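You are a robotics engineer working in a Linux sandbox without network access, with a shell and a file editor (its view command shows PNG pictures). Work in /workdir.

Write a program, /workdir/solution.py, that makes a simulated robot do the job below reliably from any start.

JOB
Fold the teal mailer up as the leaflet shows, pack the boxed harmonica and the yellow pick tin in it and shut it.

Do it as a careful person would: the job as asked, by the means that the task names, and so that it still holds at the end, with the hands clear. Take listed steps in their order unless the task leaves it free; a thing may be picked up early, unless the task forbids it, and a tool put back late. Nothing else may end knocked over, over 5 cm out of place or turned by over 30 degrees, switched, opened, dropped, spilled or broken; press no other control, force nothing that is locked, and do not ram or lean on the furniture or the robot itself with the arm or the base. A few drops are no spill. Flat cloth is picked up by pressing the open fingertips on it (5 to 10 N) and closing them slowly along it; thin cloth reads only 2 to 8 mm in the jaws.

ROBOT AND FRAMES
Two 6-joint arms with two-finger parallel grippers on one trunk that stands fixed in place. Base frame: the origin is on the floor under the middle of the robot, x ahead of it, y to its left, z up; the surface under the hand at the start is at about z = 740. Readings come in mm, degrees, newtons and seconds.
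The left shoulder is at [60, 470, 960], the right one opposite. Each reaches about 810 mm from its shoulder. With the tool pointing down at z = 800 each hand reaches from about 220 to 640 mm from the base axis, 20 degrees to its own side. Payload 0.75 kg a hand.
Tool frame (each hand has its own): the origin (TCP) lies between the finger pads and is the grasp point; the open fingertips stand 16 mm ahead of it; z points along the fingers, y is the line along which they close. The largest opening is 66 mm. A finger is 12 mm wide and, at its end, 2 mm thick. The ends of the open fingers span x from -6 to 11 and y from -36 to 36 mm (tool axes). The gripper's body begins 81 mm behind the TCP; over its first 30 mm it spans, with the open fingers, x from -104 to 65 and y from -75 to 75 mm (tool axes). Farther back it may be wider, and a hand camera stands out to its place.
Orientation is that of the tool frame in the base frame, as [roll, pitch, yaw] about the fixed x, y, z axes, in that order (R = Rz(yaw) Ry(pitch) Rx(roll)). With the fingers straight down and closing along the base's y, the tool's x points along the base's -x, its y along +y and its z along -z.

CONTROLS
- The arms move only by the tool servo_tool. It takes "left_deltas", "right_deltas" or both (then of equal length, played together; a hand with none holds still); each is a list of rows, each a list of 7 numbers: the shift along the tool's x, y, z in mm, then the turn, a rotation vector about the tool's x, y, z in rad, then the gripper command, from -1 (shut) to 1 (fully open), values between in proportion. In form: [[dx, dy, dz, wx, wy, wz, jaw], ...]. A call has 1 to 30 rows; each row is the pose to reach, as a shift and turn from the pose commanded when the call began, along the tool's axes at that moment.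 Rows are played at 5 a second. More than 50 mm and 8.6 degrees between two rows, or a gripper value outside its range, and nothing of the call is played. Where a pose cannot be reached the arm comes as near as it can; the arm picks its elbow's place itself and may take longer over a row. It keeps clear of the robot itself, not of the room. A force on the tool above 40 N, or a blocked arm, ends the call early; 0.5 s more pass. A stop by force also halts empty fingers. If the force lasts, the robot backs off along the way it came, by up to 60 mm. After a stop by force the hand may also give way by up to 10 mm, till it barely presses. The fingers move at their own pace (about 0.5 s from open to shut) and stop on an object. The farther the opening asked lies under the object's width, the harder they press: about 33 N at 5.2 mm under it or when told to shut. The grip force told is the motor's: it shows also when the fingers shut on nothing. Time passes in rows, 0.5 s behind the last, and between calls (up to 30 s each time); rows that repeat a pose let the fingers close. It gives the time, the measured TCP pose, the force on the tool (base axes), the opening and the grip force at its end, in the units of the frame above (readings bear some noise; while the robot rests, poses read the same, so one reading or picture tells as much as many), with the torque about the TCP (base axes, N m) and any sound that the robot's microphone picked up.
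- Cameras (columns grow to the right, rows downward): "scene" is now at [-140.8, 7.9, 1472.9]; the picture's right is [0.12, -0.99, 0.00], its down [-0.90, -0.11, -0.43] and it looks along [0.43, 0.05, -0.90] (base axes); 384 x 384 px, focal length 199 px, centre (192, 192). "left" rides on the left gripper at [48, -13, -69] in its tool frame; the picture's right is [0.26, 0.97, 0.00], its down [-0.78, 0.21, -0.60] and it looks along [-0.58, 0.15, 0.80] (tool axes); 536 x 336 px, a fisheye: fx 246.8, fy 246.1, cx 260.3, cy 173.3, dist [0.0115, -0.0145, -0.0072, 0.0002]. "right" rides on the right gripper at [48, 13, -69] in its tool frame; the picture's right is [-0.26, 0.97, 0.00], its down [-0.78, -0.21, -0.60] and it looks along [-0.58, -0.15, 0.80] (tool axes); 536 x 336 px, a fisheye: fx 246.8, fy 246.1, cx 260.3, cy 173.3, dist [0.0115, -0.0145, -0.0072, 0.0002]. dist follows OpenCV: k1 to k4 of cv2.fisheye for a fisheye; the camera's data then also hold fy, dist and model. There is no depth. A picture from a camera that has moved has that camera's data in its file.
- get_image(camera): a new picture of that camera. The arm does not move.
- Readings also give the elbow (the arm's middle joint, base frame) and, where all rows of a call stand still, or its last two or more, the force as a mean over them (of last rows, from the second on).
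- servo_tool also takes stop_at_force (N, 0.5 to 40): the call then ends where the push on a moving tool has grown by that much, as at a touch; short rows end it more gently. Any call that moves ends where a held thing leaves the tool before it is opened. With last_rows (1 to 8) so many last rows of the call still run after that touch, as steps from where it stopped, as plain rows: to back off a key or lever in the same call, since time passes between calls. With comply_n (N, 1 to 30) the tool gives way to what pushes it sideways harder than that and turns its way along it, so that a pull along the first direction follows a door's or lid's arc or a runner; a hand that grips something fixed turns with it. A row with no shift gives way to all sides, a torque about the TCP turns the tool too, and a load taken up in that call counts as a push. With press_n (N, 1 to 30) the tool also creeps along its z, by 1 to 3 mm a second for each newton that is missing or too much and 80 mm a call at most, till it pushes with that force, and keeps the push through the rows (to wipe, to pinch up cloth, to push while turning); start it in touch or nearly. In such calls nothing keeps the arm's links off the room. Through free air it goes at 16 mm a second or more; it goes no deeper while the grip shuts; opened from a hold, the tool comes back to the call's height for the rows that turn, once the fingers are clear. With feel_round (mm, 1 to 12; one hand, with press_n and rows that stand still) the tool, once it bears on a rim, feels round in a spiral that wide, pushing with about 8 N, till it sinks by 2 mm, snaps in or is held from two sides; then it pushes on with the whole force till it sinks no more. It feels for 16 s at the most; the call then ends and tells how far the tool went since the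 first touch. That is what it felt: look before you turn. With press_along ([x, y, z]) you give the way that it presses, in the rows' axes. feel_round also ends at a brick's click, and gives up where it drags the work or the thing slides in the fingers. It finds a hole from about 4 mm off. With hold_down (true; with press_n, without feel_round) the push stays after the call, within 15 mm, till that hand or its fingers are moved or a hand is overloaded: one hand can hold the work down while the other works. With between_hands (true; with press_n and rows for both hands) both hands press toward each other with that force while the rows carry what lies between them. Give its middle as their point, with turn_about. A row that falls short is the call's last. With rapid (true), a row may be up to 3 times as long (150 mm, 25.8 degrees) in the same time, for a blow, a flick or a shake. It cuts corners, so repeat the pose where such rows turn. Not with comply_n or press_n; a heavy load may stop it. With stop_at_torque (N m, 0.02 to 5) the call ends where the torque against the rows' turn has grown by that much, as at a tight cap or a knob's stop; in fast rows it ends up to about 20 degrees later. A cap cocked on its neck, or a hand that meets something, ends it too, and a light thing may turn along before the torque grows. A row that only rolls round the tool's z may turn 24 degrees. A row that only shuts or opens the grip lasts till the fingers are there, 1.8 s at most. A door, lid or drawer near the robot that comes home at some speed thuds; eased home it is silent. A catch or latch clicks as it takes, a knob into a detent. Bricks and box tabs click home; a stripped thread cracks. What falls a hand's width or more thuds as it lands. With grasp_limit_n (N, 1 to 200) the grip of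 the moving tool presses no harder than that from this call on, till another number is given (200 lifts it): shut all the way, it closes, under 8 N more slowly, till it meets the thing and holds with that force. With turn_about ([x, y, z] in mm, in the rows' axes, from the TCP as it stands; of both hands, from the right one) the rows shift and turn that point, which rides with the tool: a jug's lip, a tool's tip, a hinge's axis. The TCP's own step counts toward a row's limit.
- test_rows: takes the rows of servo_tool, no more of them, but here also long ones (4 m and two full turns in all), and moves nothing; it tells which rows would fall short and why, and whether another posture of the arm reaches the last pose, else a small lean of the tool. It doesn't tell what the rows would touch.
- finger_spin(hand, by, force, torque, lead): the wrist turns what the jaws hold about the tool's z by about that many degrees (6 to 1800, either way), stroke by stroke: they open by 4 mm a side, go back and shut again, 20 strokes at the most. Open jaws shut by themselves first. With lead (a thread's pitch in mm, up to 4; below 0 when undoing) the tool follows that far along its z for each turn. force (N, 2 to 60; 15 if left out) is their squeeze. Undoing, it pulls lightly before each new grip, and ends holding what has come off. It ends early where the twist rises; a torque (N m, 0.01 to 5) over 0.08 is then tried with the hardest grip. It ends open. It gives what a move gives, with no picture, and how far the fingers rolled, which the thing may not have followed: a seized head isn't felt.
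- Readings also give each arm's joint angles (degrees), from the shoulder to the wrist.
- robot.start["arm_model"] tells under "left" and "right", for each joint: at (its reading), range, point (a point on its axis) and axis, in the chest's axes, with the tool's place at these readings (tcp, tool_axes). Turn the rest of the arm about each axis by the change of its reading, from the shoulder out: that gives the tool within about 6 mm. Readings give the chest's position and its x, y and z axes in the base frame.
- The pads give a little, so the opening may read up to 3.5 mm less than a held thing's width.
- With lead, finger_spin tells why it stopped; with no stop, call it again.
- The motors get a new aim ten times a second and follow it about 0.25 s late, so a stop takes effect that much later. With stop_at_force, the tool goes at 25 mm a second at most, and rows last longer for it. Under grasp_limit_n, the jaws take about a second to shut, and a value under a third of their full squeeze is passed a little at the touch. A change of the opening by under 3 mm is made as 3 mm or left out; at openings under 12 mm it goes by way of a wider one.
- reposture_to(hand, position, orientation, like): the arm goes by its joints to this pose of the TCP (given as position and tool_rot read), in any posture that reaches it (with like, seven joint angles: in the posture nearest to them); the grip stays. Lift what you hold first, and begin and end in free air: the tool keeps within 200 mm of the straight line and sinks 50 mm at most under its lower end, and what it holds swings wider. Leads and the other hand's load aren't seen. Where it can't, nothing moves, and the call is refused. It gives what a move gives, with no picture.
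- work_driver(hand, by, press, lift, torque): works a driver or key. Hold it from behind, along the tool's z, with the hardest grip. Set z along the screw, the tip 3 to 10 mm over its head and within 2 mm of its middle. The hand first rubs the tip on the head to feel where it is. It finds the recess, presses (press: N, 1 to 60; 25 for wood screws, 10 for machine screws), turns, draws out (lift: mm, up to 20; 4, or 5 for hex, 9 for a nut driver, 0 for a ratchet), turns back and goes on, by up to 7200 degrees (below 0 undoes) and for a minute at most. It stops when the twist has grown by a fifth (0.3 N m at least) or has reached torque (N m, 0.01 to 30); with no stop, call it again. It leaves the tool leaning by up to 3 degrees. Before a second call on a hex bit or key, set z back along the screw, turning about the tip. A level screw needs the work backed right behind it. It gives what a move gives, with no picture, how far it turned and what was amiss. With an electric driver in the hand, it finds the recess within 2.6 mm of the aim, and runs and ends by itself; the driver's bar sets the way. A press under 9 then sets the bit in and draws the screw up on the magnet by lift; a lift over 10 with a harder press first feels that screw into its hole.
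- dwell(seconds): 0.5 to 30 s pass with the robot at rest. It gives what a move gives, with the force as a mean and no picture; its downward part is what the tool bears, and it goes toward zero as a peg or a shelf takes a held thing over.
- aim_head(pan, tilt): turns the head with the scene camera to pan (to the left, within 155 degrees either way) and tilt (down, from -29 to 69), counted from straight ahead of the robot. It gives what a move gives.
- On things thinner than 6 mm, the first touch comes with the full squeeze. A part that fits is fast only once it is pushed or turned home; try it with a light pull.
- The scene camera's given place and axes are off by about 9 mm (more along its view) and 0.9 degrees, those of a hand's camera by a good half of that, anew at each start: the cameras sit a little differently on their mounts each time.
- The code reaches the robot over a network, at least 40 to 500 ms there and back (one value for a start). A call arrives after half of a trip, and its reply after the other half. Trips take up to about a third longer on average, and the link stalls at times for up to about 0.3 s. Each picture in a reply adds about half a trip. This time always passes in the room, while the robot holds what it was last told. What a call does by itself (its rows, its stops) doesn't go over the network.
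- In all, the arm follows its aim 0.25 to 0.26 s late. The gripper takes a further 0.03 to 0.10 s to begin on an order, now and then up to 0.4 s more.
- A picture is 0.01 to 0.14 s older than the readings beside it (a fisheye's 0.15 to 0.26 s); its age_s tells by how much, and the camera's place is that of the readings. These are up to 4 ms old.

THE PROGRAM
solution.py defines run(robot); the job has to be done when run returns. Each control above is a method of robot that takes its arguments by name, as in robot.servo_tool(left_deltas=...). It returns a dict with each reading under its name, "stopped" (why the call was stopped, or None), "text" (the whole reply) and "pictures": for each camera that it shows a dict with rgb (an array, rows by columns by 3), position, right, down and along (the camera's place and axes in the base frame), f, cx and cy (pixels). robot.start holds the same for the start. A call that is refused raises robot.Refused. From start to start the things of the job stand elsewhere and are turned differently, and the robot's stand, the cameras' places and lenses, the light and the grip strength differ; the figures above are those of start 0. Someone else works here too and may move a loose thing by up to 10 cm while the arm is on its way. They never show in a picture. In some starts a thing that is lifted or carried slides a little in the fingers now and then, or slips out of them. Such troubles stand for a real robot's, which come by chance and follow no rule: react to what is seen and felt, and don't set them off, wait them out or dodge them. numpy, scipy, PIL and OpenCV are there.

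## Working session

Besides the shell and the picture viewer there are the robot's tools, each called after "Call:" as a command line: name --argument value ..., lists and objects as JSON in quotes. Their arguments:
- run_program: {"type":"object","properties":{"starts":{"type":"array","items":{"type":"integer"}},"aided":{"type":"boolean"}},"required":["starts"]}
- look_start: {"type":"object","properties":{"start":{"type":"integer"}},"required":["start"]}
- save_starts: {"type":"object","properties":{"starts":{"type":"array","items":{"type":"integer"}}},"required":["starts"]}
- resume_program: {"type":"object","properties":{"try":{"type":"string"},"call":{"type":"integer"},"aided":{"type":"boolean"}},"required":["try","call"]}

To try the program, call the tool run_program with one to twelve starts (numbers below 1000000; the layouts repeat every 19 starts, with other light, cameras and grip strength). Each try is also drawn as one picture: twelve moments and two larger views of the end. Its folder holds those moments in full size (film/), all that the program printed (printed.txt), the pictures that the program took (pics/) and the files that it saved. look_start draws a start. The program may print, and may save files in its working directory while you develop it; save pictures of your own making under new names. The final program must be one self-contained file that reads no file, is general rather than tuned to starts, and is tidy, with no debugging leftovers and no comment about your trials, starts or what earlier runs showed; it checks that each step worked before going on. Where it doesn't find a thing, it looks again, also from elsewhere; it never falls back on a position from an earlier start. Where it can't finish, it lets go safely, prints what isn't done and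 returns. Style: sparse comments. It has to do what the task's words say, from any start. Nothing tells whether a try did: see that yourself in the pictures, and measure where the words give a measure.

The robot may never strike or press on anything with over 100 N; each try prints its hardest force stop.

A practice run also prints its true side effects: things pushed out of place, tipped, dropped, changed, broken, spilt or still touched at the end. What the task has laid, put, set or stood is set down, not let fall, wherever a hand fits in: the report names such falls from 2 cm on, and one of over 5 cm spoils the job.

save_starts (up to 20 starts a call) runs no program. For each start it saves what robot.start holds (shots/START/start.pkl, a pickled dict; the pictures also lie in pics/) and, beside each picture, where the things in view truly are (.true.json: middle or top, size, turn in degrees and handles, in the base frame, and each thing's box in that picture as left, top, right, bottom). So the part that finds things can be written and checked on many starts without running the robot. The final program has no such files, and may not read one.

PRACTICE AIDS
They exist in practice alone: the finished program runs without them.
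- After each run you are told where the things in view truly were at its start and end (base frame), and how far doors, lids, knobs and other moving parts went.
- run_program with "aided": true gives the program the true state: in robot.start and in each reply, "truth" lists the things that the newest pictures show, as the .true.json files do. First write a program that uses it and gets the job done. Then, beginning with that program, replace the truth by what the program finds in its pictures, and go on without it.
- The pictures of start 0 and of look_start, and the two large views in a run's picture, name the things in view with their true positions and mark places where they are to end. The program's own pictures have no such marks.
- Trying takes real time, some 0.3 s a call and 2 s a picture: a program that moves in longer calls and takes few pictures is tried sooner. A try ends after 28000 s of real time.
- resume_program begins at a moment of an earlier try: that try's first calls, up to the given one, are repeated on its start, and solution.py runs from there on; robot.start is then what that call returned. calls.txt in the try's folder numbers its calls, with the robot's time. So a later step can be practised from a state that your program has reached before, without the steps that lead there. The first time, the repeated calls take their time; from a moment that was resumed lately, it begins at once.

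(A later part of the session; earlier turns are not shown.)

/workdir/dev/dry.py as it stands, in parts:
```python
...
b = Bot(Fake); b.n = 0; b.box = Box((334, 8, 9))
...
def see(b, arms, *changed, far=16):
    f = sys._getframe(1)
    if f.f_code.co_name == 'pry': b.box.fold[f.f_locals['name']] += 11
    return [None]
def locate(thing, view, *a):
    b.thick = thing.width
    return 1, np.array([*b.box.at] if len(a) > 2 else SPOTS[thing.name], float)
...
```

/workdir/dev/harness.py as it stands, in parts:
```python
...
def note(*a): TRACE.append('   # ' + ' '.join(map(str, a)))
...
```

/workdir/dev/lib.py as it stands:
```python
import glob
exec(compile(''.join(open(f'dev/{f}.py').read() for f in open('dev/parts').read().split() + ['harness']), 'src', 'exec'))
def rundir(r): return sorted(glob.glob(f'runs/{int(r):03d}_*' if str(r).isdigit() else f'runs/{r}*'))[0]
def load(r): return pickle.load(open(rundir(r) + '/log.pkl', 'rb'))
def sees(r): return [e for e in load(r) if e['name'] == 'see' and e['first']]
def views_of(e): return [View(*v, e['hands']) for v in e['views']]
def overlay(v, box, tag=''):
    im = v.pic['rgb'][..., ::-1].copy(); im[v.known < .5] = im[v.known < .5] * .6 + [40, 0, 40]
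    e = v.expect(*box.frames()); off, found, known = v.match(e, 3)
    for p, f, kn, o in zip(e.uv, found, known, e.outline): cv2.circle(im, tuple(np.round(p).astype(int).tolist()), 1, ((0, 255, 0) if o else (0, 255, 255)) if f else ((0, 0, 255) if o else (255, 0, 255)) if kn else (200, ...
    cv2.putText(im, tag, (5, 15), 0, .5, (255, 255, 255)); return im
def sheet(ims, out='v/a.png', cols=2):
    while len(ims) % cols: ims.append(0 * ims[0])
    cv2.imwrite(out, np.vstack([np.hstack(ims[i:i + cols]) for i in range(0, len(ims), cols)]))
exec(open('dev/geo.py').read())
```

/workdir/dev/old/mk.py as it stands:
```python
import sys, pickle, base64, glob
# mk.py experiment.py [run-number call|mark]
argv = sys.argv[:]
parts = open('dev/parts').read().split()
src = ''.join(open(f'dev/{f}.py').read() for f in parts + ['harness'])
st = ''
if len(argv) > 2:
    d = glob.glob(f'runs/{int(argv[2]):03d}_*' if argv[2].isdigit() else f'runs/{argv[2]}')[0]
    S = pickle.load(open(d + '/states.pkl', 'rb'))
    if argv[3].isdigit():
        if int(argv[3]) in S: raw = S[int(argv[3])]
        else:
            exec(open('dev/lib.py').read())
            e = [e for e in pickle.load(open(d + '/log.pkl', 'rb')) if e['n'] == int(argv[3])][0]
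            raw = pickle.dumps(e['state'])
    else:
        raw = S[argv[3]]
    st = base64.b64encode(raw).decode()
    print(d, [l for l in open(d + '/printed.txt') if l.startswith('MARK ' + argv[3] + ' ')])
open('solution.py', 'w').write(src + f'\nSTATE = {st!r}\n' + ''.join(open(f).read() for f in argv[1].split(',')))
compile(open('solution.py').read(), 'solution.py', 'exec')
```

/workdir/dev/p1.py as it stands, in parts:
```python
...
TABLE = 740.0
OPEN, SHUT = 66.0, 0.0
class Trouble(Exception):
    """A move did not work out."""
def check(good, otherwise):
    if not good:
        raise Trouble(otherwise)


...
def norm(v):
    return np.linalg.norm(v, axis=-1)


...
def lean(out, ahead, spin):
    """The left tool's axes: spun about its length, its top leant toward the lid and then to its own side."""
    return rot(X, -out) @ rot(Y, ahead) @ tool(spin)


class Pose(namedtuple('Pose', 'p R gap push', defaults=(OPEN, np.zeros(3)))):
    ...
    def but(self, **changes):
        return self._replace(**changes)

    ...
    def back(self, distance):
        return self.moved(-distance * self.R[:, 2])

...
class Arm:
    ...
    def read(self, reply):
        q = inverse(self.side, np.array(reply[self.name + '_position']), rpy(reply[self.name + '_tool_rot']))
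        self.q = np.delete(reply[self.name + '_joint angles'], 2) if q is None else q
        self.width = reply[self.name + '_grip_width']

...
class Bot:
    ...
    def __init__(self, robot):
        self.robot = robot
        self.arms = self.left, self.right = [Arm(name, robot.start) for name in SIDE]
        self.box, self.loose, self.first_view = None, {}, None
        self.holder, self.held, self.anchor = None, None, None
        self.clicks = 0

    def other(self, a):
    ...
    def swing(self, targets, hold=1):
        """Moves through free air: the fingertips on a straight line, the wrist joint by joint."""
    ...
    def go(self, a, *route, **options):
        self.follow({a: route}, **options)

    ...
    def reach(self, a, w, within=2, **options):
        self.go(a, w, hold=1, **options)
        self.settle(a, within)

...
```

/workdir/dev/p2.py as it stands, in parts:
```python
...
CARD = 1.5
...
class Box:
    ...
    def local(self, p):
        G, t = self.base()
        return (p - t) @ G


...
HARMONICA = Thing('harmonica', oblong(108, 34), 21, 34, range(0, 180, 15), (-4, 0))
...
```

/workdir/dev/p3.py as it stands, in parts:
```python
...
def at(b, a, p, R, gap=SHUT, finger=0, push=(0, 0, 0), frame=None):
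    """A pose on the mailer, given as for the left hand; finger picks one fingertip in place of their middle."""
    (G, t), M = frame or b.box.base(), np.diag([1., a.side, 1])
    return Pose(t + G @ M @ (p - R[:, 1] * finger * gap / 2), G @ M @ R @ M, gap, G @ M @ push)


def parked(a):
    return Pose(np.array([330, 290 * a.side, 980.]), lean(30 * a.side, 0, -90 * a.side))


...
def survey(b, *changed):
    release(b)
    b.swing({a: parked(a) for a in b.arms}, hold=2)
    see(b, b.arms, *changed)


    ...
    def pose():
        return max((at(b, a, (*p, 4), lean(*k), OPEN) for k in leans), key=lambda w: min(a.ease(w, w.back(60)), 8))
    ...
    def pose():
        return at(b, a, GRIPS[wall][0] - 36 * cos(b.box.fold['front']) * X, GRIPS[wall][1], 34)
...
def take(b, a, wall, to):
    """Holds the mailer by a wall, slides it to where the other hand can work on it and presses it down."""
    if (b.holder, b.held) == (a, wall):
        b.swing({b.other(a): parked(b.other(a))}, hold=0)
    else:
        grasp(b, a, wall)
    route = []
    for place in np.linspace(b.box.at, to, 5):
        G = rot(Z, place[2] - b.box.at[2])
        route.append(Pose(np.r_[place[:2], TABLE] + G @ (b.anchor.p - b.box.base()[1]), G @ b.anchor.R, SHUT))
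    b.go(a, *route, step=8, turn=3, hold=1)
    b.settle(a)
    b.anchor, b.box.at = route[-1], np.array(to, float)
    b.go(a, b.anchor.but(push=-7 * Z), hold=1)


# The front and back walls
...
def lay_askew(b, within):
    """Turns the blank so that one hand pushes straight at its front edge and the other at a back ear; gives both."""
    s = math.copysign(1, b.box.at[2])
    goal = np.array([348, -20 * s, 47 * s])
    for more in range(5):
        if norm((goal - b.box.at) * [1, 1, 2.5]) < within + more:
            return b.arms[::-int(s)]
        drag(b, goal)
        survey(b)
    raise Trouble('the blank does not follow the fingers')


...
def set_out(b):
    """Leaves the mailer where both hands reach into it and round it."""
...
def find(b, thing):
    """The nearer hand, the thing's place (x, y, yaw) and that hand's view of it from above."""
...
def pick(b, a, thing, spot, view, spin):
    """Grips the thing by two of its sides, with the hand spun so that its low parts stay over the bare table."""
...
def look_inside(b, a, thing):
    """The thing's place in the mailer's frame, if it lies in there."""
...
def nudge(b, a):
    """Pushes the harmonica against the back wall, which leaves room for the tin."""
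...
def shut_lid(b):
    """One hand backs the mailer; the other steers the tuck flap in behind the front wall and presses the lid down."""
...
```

```bash
cd /workdir && sed -n 331,660p dev/p3.py; cat dev/mk.py dev/harness.py dev/tr.sh
```

```text
            break
    b.go(a, pinch(SHUT, 25), pinch(24, 25), hold=2, grasp_limit_n=200)
    b.go(a, over_side(b, a, 80, 24), step=12, hold=1)
    check(b.clicks - clicks > 1, 'the tabs do not click')


def press_top(b, a):
    b.swing({a: over_side(b, a, 80)}, hold=0)
    b.go(a, over_side(b, a, 74), hold=3)
    b.settle(a)
    b.go(a, over_side(b, a, 65), over_side(b, a, 65, force=16), step=3, hold=2)
    b.go(a, over_side(b, a, 66), over_side(b, a, 80), over_side(b, a, 95).moved(30 * a.side * b.box.base()[0][:, 1]))


def lock_side(b, a):
    take(b, b.other(a), 'front', (392, 4 - 42 * a.side, 18 * a.side))
    outer = a.name + ' outer'
    b.loose.update(dict.fromkeys(family(outer), (0, 97)))
    if b.box.fold[outer] < 35:
        inspect(b, a, ASIDE, 'back')
        raise_side(b, a)
    if b.box.fold[outer] < 80:
        inspect(b, a, ASIDE, outer, 'back')
        check(b.box.fold[outer] > 35, 'the side wall does not stay up')
        # A back wall that leans out lifts its ear into the way of the wall top.
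        for least, to in ((85, 94), (82, 100)):
            if b.box.fold['back'] < least:
                right_back(b, a, to)
                inspect(b, a, ASIDE, 'back')
        roll_side(b, a)
    press_top(b, a)
    for name in (*family(outer), a.name + ' front ear', a.name + ' back ear'):
        b.loose.pop(name, None)
        b.box.fold[name] = 90
    b.loose.update(front=(84, 96), back=(81, 96))
    b.box.fold['back'] = 89
    inspect(b, a, ASIDE)


# The lid's flaps

def fold_tuck(b):
    """Bends the tuck flap, and with it the lid backward, which makes room for packing."""
    a = b.left

    def grip(lid, tuck, gap=SHUT):
        return at(b, a, (0, 54, 30), lean(65, 0, 90), gap, frame=b.box.upright('tuck', lid=lid, tuck=tuck))
    take(b, b.right, 'front', (380, 0, -10))
    b.loose.update(lid=(-25, 25), tuck=(-10, 100))
    inspect(b, a, ASIDE, 'lid', 'tuck')
    if b.box.fold['tuck'] < 45:
        w = grip(b.box.fold['lid'], b.box.fold['tuck'], 40)
        b.swing({a: w.back(60)}, hold=0)
        b.reach(a, w.back(30))
        b.go(a, w, step=12)
        b.go(a, w.but(gap=SHUT), hold=3)
        check(1 < a.width < 12, 'the tuck flap is not in the jaws')
        b.go(a, grip(-15, 20), grip(-29, 50), grip(-29, 80), grip(-29, 108), turn=3.5, hold=12)
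        b.go(a, grip(-24, 85), grip(-15, 60), turn=4, hold=1)
        b.go(a, grip(-15, 60, 24), hold=2)
        b.go(a, grip(-15, 60, 24).back(60), step=15)
        b.box.fold.update(lid=-9, tuck=58)
        inspect(b, a, ASIDE, 'lid', 'tuck')
        check(b.box.fold['tuck'] > 45, 'the tuck flap does not stay bent')
    b.loose.update(lid=(-20, 10), tuck=(40, 76))


def turn_wing(b, a):
    """Pinches the wing and turns it about its crease as far as the wrist goes."""
    def grip(deg, gap=SHUT):
        G = rot(Z, deg)
        return at(b, a, [0, 77, 58] + 37 * G @ Y, G @ lean(36, 0, -90), gap, frame=b.box.upright('lid'))
    now = b.box.fold[a.name + ' wing']
    b.swing({a: grip(now, 40).back(70)}, hold=0)
    b.reach(a, grip(now, 40).back(36))
    b.go(a, grip(now, 40), step=12)
    b.go(a, grip(now), hold=3)
    check(1 < a.width < 12, 'the wing is not in the jaws')
    b.go(a, *map(grip, np.linspace(now, 85, 8)), turn=4, hold=1)
    b.go(a, *map(grip, np.linspace(85, 51, 4)), hold=1)
    b.go(a, grip(51, 24), hold=2)
    b.go(a, grip(51, 24).back(55), step=15)
    b.box.fold[a.name + ' wing'] = 44


def press_wing(b, a):
    """The front finger sweeps the wing round while the rear one backs the lid."""
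    def tip(deg):
        x, y = [0, 77] + 38 * np.array([-sin(deg), cos(deg)]) + 3 * np.array([cos(deg), sin(deg)])
        rear = np.interp(deg, [115, 145, 162], [9, 5, 1])
        return at(b, a, (x, y, 58), lean(55, 0, -90), rear - x, -1, frame=b.box.upright('lid'))
    now = b.box.fold[a.name + ' wing'] - 20
    b.swing({a: tip(now).back(45)})
    b.settle(a, 2)
    b.go(a, tip(now), step=12)
    b.go(a, *map(tip, np.linspace(now, 162, 14)), step=5, hold=27)
    b.go(a, *map(tip, range(150, 69, -10)), step=8)
    b.go(a, tip(70).back(60))
    b.box.fold[a.name + ' wing'] = 94


def fold_wing(b, a):
    take(b, b.other(a), 'front' if a is b.left else 'side', (380, 0, -10 * a.side))
    wing = a.name + ' wing'
    b.loose[wing] = -15, 115
    inspect(b, a, ASIDE, wing)
    if b.box.fold[wing] < 35:
        turn_wing(b, a)
        inspect(b, a, ASIDE, wing)
        check(b.box.fold[wing] > 35, 'the wing does not stay bent')
    if b.box.fold[wing] < 87:
        press_wing(b, a)
        inspect(b, a, ASIDE, wing)
        check(b.box.fold[wing] > 87, 'the wing does not stay in')
    b.loose[wing] = 80, 112


# Packing and shutting

def set_out(b):
    """Leaves the mailer where both hands reach into it and round it."""
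    goal = np.array([305, -32, -30])
    for more in range(3):
        if norm((goal - b.box.at) * [1, 1, 2.5]) < 12 + 3 * more and not b.holder:
            return
        take(b, b.left, 'side', goal)
        survey(b)


def above(a, spot, height):
    return Pose(np.r_[spot[:2], TABLE + height], lean(5 * a.side, 0, -90 * a.side))


def find(b, thing):
    """The nearer hand, the thing's place (x, y, yaw) and that hand's view of it from above."""
    def glimpses():
        yield b.first_view
        for a in b.arms:
            for x, y in ((330, 290), (400, 380), (260, 200)):
                b.swing({a: above(a, (x, y * a.side), 230)}, hold=2)
                yield b.view(a)
            b.swing({a: parked(a)}, hold=0)
        yield b.view()
    for view in glimpses():
        score, spot = locate(thing, view, (185, -470), (560, 520))
        note('glimpse', round(score, 2), spot)  #D
        a = b.left if spot[1] > b.box.at[1] else b.right
        for _ in range(3 * (score > .35)):
            b.swing({a: above(a, spot, 150)}, hold=2)
            view, guess = b.view(a), spot
            score, spot = locate(thing, view, guess[:2] - 140, guess[:2] + 140)
            note('hover', round(score, 2), spot)  #D
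            if score < .5:
                break
            if norm((spot - guess)[:2]) < 25:
                return a, spot, view
    raise Trouble(f'the {thing.name} is not to be seen')


def pick(b, a, thing, spot, view, spin):
    """Grips the thing by two of its sides, with the hand spun so that its low parts stay over the bare table."""
    def merit(w):
        P = np.array([(x, y, 0) for x in (-25, 0, 25) for y in (-80, -60, 60, 80)]
                     + [(x, y, 0) for x in (60, 80) for y in (-30, 0, 30)]) @ w.R.T + w.p
        bare = sample(np.maximum(view.warm, 1 - view.known), view.pixels(P)).sum()
        return min(a.ease(w, w.back(60)), 10) + bare - angle(w.R, tool(spin)) / 60

    def pose(turn):
        return Pose(np.r_[spot[:2], TABLE + 5], tool(turn + spot[2] * (thing is HARMONICA)))
    turn = max(range(0, 360, 180 if thing is HARMONICA else 15), key=lambda turn: merit(pose(turn)))
    b.swing({a: pose(turn).back(50)}, hold=2)
    guess, (score, spot) = spot, locate(thing, b.view(a), spot[:2] - 40, spot[:2] + 40)
    note('close', round(score, 2), spot, 'turn', turn)  #D
    spot[2] = guess[2] + (spot[2] - guess[2] + 90) % 180 - 90
    check(score > .5 and norm((spot - guess)[:2]) < 20, f'the {thing.name} has been moved')
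    b.reach(a, pose(turn).back(28), 1.6)
    b.reach(a, pose(turn), 1.6, step=10)
    b.go(a, pose(turn).but(gap=SHUT), hold=4, grasp_limit_n=16)


def look_inside(b, a, thing):
    """The thing's place in the mailer's frame, if it lies in there."""
    b.swing({a: at(b, a, (-38, 10, 120), lean(0, -15, -90), OPEN)}, hold=2)
    view = see(b, [a], far=8)[0]
    score, spot = locate(thing, view, b.box.at[:2] - 60, b.box.at[:2] + 60, TABLE + 2 * CARD)
    p = b.box.local(np.r_[spot[:2], TABLE])
    note('inside', thing.name, round(score, 2), p, round(spot[2] - b.box.at[2]))  #D
    return p if score > .3 and abs(p[0]) < 45 and abs(p[1]) < 70 else None


def nudge(b, a):
    """Pushes the harmonica against the back wall, which leaves room for the tin."""
    def tips(x, z, gap=24):
        return at(b, a, (x, 0, z), lean(0, -12, -180), gap)
    b.swing({a: tips(-24, 80)}, hold=0)
    b.go(a, tips(-16, 40), tips(-10, 15), tips(11, 15), step=7, hold=3)
    b.go(a, tips(-10, 20), tips(-24, 80), step=12)


def pack(b, thing):
    set_out(b)
    a, spot, view = find(b, thing)
    if thing is HARMONICA:
        spin, route = -90, [(-15, 185, 32, 10), (-28, 160, 90, 24), (-24, 0, 85, 24), (3, 0, 50, 24), (20, 0, 22, 24),
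                            (23, 0, 13, 22)]
    else:
        spin, route = -180, [(28, 180, 30, 0), (-12, 135, 80, 8), (-24, 0, 78, 8), (-19, 0, 40, 3), (-17, 0, 8, 0)]
    pick(b, a, thing, spot, view, b.box.at[2] + a.side * spin)
    route = [at(b, a, p, lean(0, -tilt, spin)) for *p, tilt in route]

    def holds():
        check(abs(a.width - thing.width) < 6, f'the {thing.name} is not in the jaws')
    holds()
    b.go(a, a.goal.back(25), step=10, hold=1)
    holds()
    b.swing({a: route[0]}, hold=0)
    holds()
    b.go(a, route[1])
    b.reach(a, route[2], 1.6)
    holds()
    b.go(a, *route[3:], step=8, hold=1)
    b.go(a, route[-1].but(gap=thing.width + 8), hold=3, grasp_limit_n=200)
    b.go(a, *[w.but(gap=thing.width + 8) for w in route[-2:1:-1]], step=10)
    if thing is HARMONICA:
        nudge(b, a)
    inside = look_inside(b, a, thing)
    b.go(a, at(b, a, (-30, 140, 120), lean(0, -15, -90), OPEN))
    b.swing({a: parked(a)})
    check(inside is not None, f'the {thing.name} is not in the mailer')


def shut_lid(b):
    """One hand backs the mailer; the other steers the tuck flap in behind the front wall and presses the lid down."""
    a, o, R = b.left, b.right, lean(14, -20, -90)

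    def on_lid(lid, short=0):
        return [53.5, 12, 62.6] + (103.9 - short) * rot(Y, -lid) @ Z

    def steer(lid, tuck):
        """The front fingertip on the tuck flap and the rear one, where it can reach, on the lid."""
        out, across = rot(Y, -lid) @ X, rot(Y, -lid - tuck) @ Z
        front = on_lid(lid) + 40 * across + CARD * np.cross(Y, across)
        gap = ((on_lid(lid) - front) @ out + CARD) / (R[:, 1] @ out)
        return at(b, a, front, R, np.clip(gap, 24, OPEN), -1, np.clip(lid / 50, 0, 1) * np.array([1, 0, -1.5]))

    def press(lid, ahead=4, force=2):
        """The rear fingertip on the lid, with the front one lifted clear of the wall."""
        return at(b, a, on_lid(lid, 51) + CARD * rot(Y, -lid) @ X, lean(14, ahead, -90), OPEN, 1, -force * Z)

    def stop(x, y, z):
        return at(b, o, (x, y, z), lean(0, 54, 0), 56)
    b.loose.update(lid=(-20, 96), tuck=(40, 125))
    survey(b)
    set_out(b)
    b.swing({o: stop(100, 60, 100)}, hold=0)
    b.reach(o, stop(74, 0, 48))
    b.go(o, stop(54, 0, 42), step=5, hold=2)
    inspect(b, a, ASIDE, 'lid', 'tuck')
    lid, tuck, ahead = b.box.fold['lid'], b.box.fold['tuck'], b.box.base()[0][:, 0]
    b.swing({a: steer(lid, tuck).back(40)}, hold=0)
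    b.reach(a, steer(lid, tuck).back(10), 1.6)
    lag = 0 * Z
    for k in ((lid + 3, tuck + 4), (8, 68), (22, 82), (33, 96), (40, 106), (45, 112), (50, 116), (55, 116), (60, 114),
              (64, 111)):
        backed = o.pose().p
        b.go(a, steer(*k).moved(lag), step=5, hold=1)
        lag = np.clip(.5 * lag - .5 * a.error(), -6, 6)
        b.box.at += ahead * (ahead @ (o.pose().p - backed))
    b.go(a, press(64, -8), press(67, 0), step=4)
    b.go(a, *map(press, (72, 80, 88)), press(90, force=8), step=4, hold=4)
    b.box.fold.update(lid=90, tuck=90)
    b.go(a, press(88, force=0), press(88, force=0).back(70))
    b.go(o, stop(76, 0, 52), stop(100, 60, 100))
    survey(b, 'lid')
    check(b.box.fold['lid'] > 85, 'the lid does not stay shut')


def retreat(b):
    """Lets go, draws each hand back along its fingers and lifts it."""
    b.holder = None
    for a in b.arms:
        w = a.pose().but(gap=min(a.width + 22, OPEN))
        a.aim, a.goal = a.q, w
        with suppress(Trouble):
            b.go(a, w, hold=2, grasp_limit_n=200)
        for back, up in ((18, 0), (16, 6), (8, 20), (0, 25)):
            w = a.goal.back(back).moved(up * Z)
            with suppress(Trouble):
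                b.swing({a: w if a.ease(w) > 0 else a.goal.moved(18 * Z)}, hold=0)
    for a in b.arms:
        with suppress(Trouble):
            b.swing({a: parked(a)})


def plan(b):
    return [('find the mailer', calibrate), ('raise the front wall', raise_front), ('raise the back wall', raise_back),
            *[(f'fold the {a.name} ears in', fold_ears, a) for a in b.arms],
            *[(f'raise, roll and lock the {a.name} side wall', lock_side, a) for a in b.arms[::-1]],
            ('bend the tuck flap', fold_tuck), *[(f'bend the {a.name} wing', fold_wing, a) for a in b.arms],
            *[(f'pack the {thing.name}', pack, thing) for thing in (HARMONICA, TIN)], ('shut the lid', shut_lid)]


def attempt(b, what, step, *arguments):
    for again in range(5):
        try:
            if again and b.box:
                survey(b, *b.loose)
            step(b, *arguments)
            return True
        except Trouble as why:
            print(f'Trying to {what}: {why}')
            retreat(b)
    return False


def run(robot):
    b = Bot(robot)
    steps = plan(b)
    for i, step in enumerate(steps):
        if not attempt(b, *step):
            print('Not done:', '; '.join(what for what, *_ in steps[i:]))
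            return
    print('The mailer is folded, packed and shut.')
# mk.py [-r run step | -c run call] [-l last] [-e extra.py] | final
import sys, pickle, base64, glob
argv = sys.argv[1:]
src = ''.join(open(f'dev/{f}.py').read() for f in open('dev/parts').read().split())
if argv == ['final']:
    src = ''.join(l for l in src.splitlines(True) if not l.rstrip().endswith('#D'))
else:
    src += open('dev/harness.py').read(); raw = b''
    def opt(k, n=1): return argv[argv.index(k) + 1:argv.index(k) + 1 + n] if k in argv else None
    if opt('-r') or opt('-c'):
        exec(open('dev/lib.py').read())
        r, k = opt('-r', 2) or opt('-c', 2); d = rundir(r); S = pickle.load(open(d + '/states.pkl', 'rb'))
        if opt('-r'): n, raw = S[int(k)]
        else:
            n = int(k); e = [e for e in load(r) if e['n'] == n and 'state' in e][0]
            raw = pickle.dumps(dict(e['state'], first_view=pickle.loads(S[max(S)][1])['first_view']))
        print('resume', d, 'call', n)
    src += f'\nSTATE = {base64.b64encode(raw).decode()!r}\n'
    if opt('-l'): src += f'LAST = {opt("-l")[0]}\n'
    if opt('-e'): src += open(opt('-e')[0]).read()
compile(src, 'solution.py', 'exec'); open('solution.py', 'w').write(src)

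import base64, copy, pickle, sys, types, io, time, traceback
np.set_printoptions(suppress=True, linewidth=220, precision=1)
LOG, TRACE, STATES, SHOWN = [], [], {}, {}
SHORT = {'front wall': 'F', 'back wall': 'B', 'lid': 'lid', 'tuck flap': 'tuck'}
LONG = {'F': 'front', 'B': 'back', 'lid': 'lid', 'tuck': 'tuck'}
for _s in SIDE:
    for _n, _m, _k in (('front ear', 'front ear', 'fe'), ('back ear', 'back ear', 'be'), ('outer wall', 'outer', 'o'), ('wall top', 'top', 't'), ('inner wall', 'inner', 'i'), ('lid wing', 'wing', 'w')):
        SHORT[f'{_s} {_n}'] = _s[0].upper() + _k; LONG[_s[0].upper() + _k] = f'{_s} {_m}'
SN = {v: k for k, v in LONG.items()}
def truth(r):
    T = {}
    for t in r.get('truth') or []:
        n = t['name'].replace('teal mailer ', '')
        if n in SHORT: T[SHORT[n]] = t['now']
        elif n == 'teal mailer': T['box'] = (*t['centre'][:2], t['yaw'] + 90, t['centre'][2] - 741, t['tilt'])
        elif n == 'shirt basket': T['BASKET'] = (*t['centre'][:2], t['yaw'])
        elif n[:6] in ('boxed ', 'yellow'): T['harm' if n[0] == 'b' else 'tin'] = (*t['centre'], t['yaw'], t.get('tilt', 0))
    return T
def fmt(v, sep=','): return sep.join(str(int(x)) for x in np.round(np.atleast_1d(v)))
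def note(*a): TRACE.append('   # ' + ' '.join(map(str, a)))
def seen(b, box, views, names, far, found, sought, denied):
    T = getattr(b, 'T', {})
    note('see', len(views), f'far{far} {found:.0f}/{sought:.0f}-{denied}', fmt(box.at), 'jump', fmt(box.at - b.box.at), ('err ' + fmt(box.at - T['box'][:3])) if 'box' in T else '',
         *[f'{"*" * (k in names)}{SN[k]}={box.fold[k]:.0f}' + (f'({T[SN[k]]:.0f})' if SN[k] in T else '') for k in b.loose if k in names or abs(box.fold[k] - T.get(SN[k], box.fold[k])) > 3])
    LOG.append(dict(n=b.n, name='see', prior=copy.deepcopy(b.box), box=copy.deepcopy(box), loose=dict(b.loose), names=list(names), first=not (LOG[-1]['name'] == 'see'), far=far, found=found, sought=sought, T=dict(T),
                    views=[(v.pic, v.c, v.R) for v in views] if LOG[-1]['name'] != 'see' else None, hands=[a.pose() for a in b.arms]))
def state(b): return {k: v for k, v in b.__dict__.items() if k != 'robot'}
_plain_call = Bot.call
def _call(s, name, **kw):
    s.n = getattr(s, 'n', 0) + 1
    s.flush()
    r = _plain_call(s, name, **kw)
    f = sys._getframe(1)
    while f.f_code.co_name in ('play', 'swing', 'follow', 'go', 'reach', 'picture', 'view', 'both', '<listcomp>', 'look_from', 'see', 'inspect'): f = f.f_back
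    s.T = {**getattr(s, 'T', {}), **truth(r)}
    LOG.append(dict(n=s.n, name=name, kw=kw, r=r, state=copy.deepcopy({k: v for k, v in state(s).items() if k != 'first_view'})))
    T = {k: v for k, v in s.T.items() if np.abs(np.subtract(v, SHOWN.get(k, 0))).max() > .9}
    SHOWN.update(T)
    line = f'{s.n} {f.f_code.co_name}:{f.f_lineno}'
    if name == 'get_image': line += ' pic ' + kw['camera']
    else:
        for a in s.arms:
            if a.name + '_deltas' in kw:
                a.read(r); G, t = s.box.base() if s.box else (np.eye(3), 0 * Z)
                line += f' {a.name[0]}{len(kw[a.name + "_deltas"])}:{fmt((a.pose().p - t) @ G)}' + (f' e{fmt(a.error() @ G)}' if len(kw[a.name + '_deltas']) < 30 else '') + f' w{a.width:.1f}'
    extra = [l for l in r['text'].split('\n') if not l.startswith(('time_s', 'left_', 'right_', 'chest', 'head', 'left joints', 'right joints', 'taken'))]
    TRACE.append(line + ''.join(f' {k}={fmt(v, "/")}' for k, v in sorted(T.items())) + (f' TEXT {extra}' if extra else ''))
    return r
def _flush(s):
    if TRACE and __name__ != '__main__': open('trace.txt', 'a').write('\n'.join(TRACE) + '\n'); TRACE.clear()
Bot.call, Bot.flush = _call, _flush
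_m = types.ModuleType('devmod'); sys.modules['devmod'] = _m
for _n in ('Arm', 'Box', 'Pose', 'View'): globals()[_n].__module__ = 'devmod'; setattr(_m, _n, globals()[_n])
def resume(robot):
    b = Bot.__new__(Bot)
    b.__dict__.update(pickle.loads(base64.b64decode(STATE)))
    b.robot = robot
    if b.first_view: v = b.first_view; b.first_view = View(v.pic, v.c, v.R); b.first_view.known = v.known
    if 'left_position' in robot.start:
        for a in b.arms: a.read(robot.start)
    return b
_plain_retreat = retreat
def retreat(b):
    note('TROUBLE', sys.exc_info()[1]); print(' at call', b.n); _plain_retreat(b)
LAST = 99
def main(b):
    steps = plan(b)
    for b.step in range(getattr(b, 'step', 0), min(len(steps), LAST + 1)):
        STATES[b.step] = getattr(b, 'n', 0), pickle.dumps(state(b))
        TRACE.append(f'== {b.step} {steps[b.step][0]} (after call {STATES[b.step][0]})')
        if not attempt(b, *steps[b.step]): print('GAVE UP', b.step); return
    print('END')
def run(robot):
    b = resume(robot) if STATE else Bot(robot)
    try: main(b)
    except Exception: print(traceback.format_exc()[-700:])
    finally:
        b.flush(); pickle.dump(LOG, open('log.pkl', 'wb')); pickle.dump(STATES, open('states.pkl', 'wb'))
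# tr.sh run from to : trace lines between two calls
awk -v a=$2 -v b=$3 '/^[0-9]/{n=$1} n>=a && n<=b' runs/$1/trace.txt | grep -v ' pic [a-z]*$' | sed -E "s/TEXT //; s/'stops so far[^']*',? ?//; s/\[\]//; s/; the commanded pose.*//; s/ \(the readings.*//; s/ (harm|tin)=[^ ]*/${4:+&}/g" | cut -c1-190
```

```bash
cd /workdir && cp dev/p3.py dev/old/p3_059.py && python3 - <<'E'
import re
s=open('dev/p3.py').read()
s=s.replace("""    b.go(a, b.anchor.but(push=-7 * Z), hold=1)
""","""    b.go(a, b.anchor.but(push=-7 * Z), hold=1)
    check(a.width > 1, f'the {wall} wall has slipped out of the jaws')
""")
s=s.replace("""    for more in range(3):
        if norm((goal - b.box.at) * [1, 1, 2.5]) < 12 + 3 * more and not b.holder:
            return
        take(b, b.left, 'side', goal)
        survey(b)
""","""    for more in range(5):
        if norm((goal - b.box.at) * [1, 1, 2.5]) < 12 + 3 * more and not b.holder:
            return
        take(b, b.left, 'side', goal)
        survey(b)
    raise Trouble('the mailer does not stay where it is put')
""")
a=s.index("def pack(b, thing):"); z=s.index("def shut_lid(b):")
s=s[:a]+'''def put_in(b, a, thing, spot, view):
    """Carries the thing low over the table, lifts it over the side wall and sets it down under the leaning lid."""
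    if thing is HARMONICA:
        spin, route = -90, [(-15, 185, 32, 10), (-28, 160, 90, 24), (-24, 0, 85, 24), (3, 0, 50, 24), (20, 0, 22, 24),
                            (23, 0, 13, 22)]
    else:
        spin, route = -180, [(28, 180, 30, 0), (-12, 135, 80, 8), (-24, 0, 78, 8), (-19, 0, 40, 3), (-17, 0, 8, 0)]
    route = [at(b, a, p, lean(0, -tilt, spin)) for *p, tilt in route]
    pick(b, a, thing, spot, view, b.box.at[2] + a.side * spin)
    check(abs(a.width - thing.width) < 6, f'the {thing.name} is not in the jaws')
    source, b.lifted = a.goal, (a, thing)

    def holds():
        check(a.width > 10, f'the {thing.name} has slipped out of the jaws')
    try:
        b.go(a, source.back(25), step=10, hold=1)
        holds()
        b.swing({a: route[0]}, hold=0)
        holds()
        b.go(a, route[1])
        b.reach(a, route[2], 1.6)
        holds()
        b.go(a, *route[3:], step=8, hold=1)
    except Trouble:
        if a.width > 10:
            put_back(b, a, route, source)
        raise
    b.go(a, route[-1].but(gap=thing.width + 8), hold=3, grasp_limit_n=200)
    b.go(a, *[w.but(gap=thing.width + 8) for w in route[-2:1:-1]], step=10)


def put_back(b, a, route, source):
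    a.aim, a.goal = a.q, a.pose().but(gap=SHUT)
    passed = np.argmin([norm(w.p - a.goal.p) for w in (source, *route)])
    for w in (*route[:passed][::-1], source.back(25)):
        b.swing({a: w})
    b.go(a, source.back(3), step=8, hold=2)


def lies_inside(b, a, thing):
    """Looks into the mailer and, having moved a harmonica in there to its place, withdraws."""
    b.swing({a: at(b, a, (-38, 10, 120), lean(0, -15, -90), OPEN)}, hold=2)
    view = see(b, [a], far=8)[0]
    score, spot = locate(thing, view, b.box.at[:2] - 60, b.box.at[:2] + 60, TABLE + 2 * CARD)
    x, y, _ = b.box.local(np.r_[spot[:2], TABLE])
    note('inside', thing.name, round(score, 2), round(x), round(y), round(spot[2] - b.box.at[2]))  #D
    inside = score > .3 and abs(x) < 45 and abs(y) < 70
    if inside and thing is HARMONICA:
        nudge(b, a)
    b.go(a, at(b, a, (-30, 140, 120), lean(0, -15, -90), OPEN))
    b.swing({a: parked(a)})
    return inside


def pack(b, thing):
    set_out(b)
    if b.lifted[1] is not thing or not lies_inside(b, *b.lifted):
        a, spot, view = find(b, thing)
        put_in(b, a, thing, spot, view)
        check(lies_inside(b, a, thing), f'the {thing.name} is not in the mailer')


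'''+s[z:]
a=s.index("def look_inside(b, a, thing):"); z=s.index("def nudge(b, a):")
s=s[:a]+s[z:]
s=s.replace("for again in range(5):","for again in range(6):")
open('dev/p3.py','w').write(s)
s=open('dev/p1.py').read()
s=s.replace("self.clicks = 0\n","self.clicks, self.lifted = 0, (None, None)\n")
open('dev/p1.py','w').write(s)
E
grep -h "inside" runs/058*/trace.txt | head; grep -h "inside" runs/05[0-7]*/trace.txt | head -12; cat dev/dry.py | head -70
```

```text
448 look_inside:1391 l16:-40,12,120 e-2,2,0 w65.9 TEXT ['stops so far: 1, the hardest at 40 N']
449 look_inside:1392 pic left
   # inside harmonica 0.76 [31.6  0.7  0. ] 88
468 look_inside:1391 r18:-37,-8,120 e1,2,0 w65.6 TEXT ['stops so far: 1, the hardest at 40 N']
469 look_inside:1392 pic right
   # inside pick tin 1.0 [-12.3   0.6   0. ] 29
465 look_inside:1391 l16:-39,11,120 e-1,1,0 w66.0
466 look_inside:1392 pic left
   # inside harmonica 0.99 [33.9  1.4  0. ] 90
490 look_inside:1391 r18:-38,-9,118 e0,1,-2 w65.8
411 look_inside:1381 l6:-39,8,120 e-1,-2,0 w65.9
412 look_inside:1382 pic left
413 look_inside:1383 l6:-30,139,117 e0,-1,-3 w65.9
   # inside harmonica 0.42 [22.3 -2.2  0. ] 91.01988174709231
432 look_inside:1381 r18:-37,-11,117 e1,-1,-3 w65.5
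433 look_inside:1382 pic right
434 look_inside:1383 r6:-29,-141,115 e1,-1,-5 w65.5
   # inside pick tin 0.74 [-16.6   5.8   0. ] 28.543429886194104
413 look_inside:1379 l16:-40,11,117 e-2,1,-3 w65.9
414 look_inside:1380 pic left
   # inside harmonica 0.55 [31.5 -1.8  0. ] 89
434 look_inside:1379 r18:-37,-10,116 e1,0,-4 w65.9
# dry.py 'code' : runs steps without the robot and reports what comes near
exec(open('dev/lib.py').read())
class Fake: start = pickle.load(open('shots/4/start.pkl', 'rb'))
b = Bot(Fake); b.n = 0; b.box = Box((334, 8, 9))
ROWS = []; LIM = 6; FING = False; SEEN = {}; QUIET = False
def play(s, paths, **kw):
    s.n += 1; near = {}
    n = len(next(iter(paths.values())))
    for i in range(n):
        for a, path in paths.items():
            q, w = path[i]
            if abs(q - a.aim).max() > 25: near['JUMP'] = round(abs(q - a.aim).max())
            a.aim = a.q = q; a.goal = w; a.width = max(w.gap, getattr(s, 'thick', 3))
        if QUIET or i % 3 and i != n - 1: continue
        for a in paths:
            o = s.other(a).goal
            for k, v in clear(a.name, *a.goal[:3], s.box, None, o[:3], lim=LIM).items():
                if k == 'JOINT': near[k] = v
                elif FING or k[0] != 'f' or '/o' in k or 'plate' in k or 'BASKET' in k: near[a.name[0] + ':' + k] = min(v, near.get(a.name[0] + ':' + k, 99))
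    if kw.get('grasp_limit_n') == 7: s.clicks += 2
    ROWS.append((copy.deepcopy(s.box), [a.goal[:3] for a in s.arms]))
    f = sys._getframe(1)
    while f.f_code.co_name in ('play', 'swing', 'follow', 'go', 'reach', 'both', 'look_from', 'inspect'): f = f.f_back
    if near: print(s.n, f'{f.f_code.co_name}:{f.f_lineno}', ''.join(a.name[0] for a in paths), n, near)
Bot.play = play
def see(b, arms, *changed, far=16):
    f = sys._getframe(1)
    if f.f_code.co_name == 'pry': b.box.fold[f.f_locals['name']] += 11
    return [None]
def locate(thing, view, *a):
    b.thick = thing.width
    return 1, np.array([*b.box.at] if len(a) > 2 else SPOTS[thing.name], float)
SPOTS = {'harmonica': (400, 360, 30), 'pick tin': (335, -280, 0)}
class FV: warm = known = np.ones((9, 9)); pixels = staticmethod(lambda P: P[:, :2] * 0)
Bot.view = lambda s, a=None: FV
def pic(*ns, **kw): cv2.imwrite('v/d.png', np.vstack([draw(ROWS[n - 1][0], ROWS[n - 1][1], **kw) for n in ns]))
def put(a, w): a.goal = w; a.aim = a.q = a.joints(w)
for a in b.arms: put(a, parked(a))
Arm.error = lambda s: np.zeros(3)
def steps(lo, hi):
    global QUIET
    for i, (what, f, *args) in enumerate(plan(b)):
        if 0 < i <= hi:
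            QUIET = i < lo; b.thick = 3
            if not QUIET: print('==', i, what)
            f(b, *args)
exec(sys.argv[1])
```

```bash
cd /workdir && python3 - <<'E'
s=open('dev/p3.py').read()
s=s.replace("""for w in route[-2:1:-1]], step=10)

""","""for w in route[-2:1:-1]], step=10)
    if thing is HARMONICA:
        nudge(b, a)

""")
s=s.replace("""    \"\"\"Looks into the mailer and, having moved a harmonica in there to its place, withdraws.\"\"\"
""","")
s=s.replace("    if inside and thing is HARMONICA:\n","    if inside and thing is HARMONICA and x < 24:\n")
open('dev/p3.py','w').write(s)
E
python3 dev/mk.py && python3 dev/dry.py 'LIM=3; steps(10,12)' 2>&1 | tail -30; ls runs | tail -5
```

```text
== 10 pack the harmonica
== 11 pack the pick tin
256 pick:1404 r 2 {'r:cam/BASKET': 23}
257 pick:1405 r 4 {'r:cam/BASKET': 0}
258 pick:1406 r 5 {'r:f+/BASKET': 18, 'r:cam/BASKET': 0}
259 put_in:1433 r 4 {'r:f+/BASKET': 19, 'r:cam/BASKET': 3}
260 put_in:1435 r 5 {'r:cam/BASKET': 20}
== 12 shut the lid
286 shut_lid:1518 l 5 {'l:rail/tuck': -10}
287 shut_lid:1519 l 11 {'l:rail/tuck': -9}
057_start3
058_start1
058_start10
058_start14
058_start8
```

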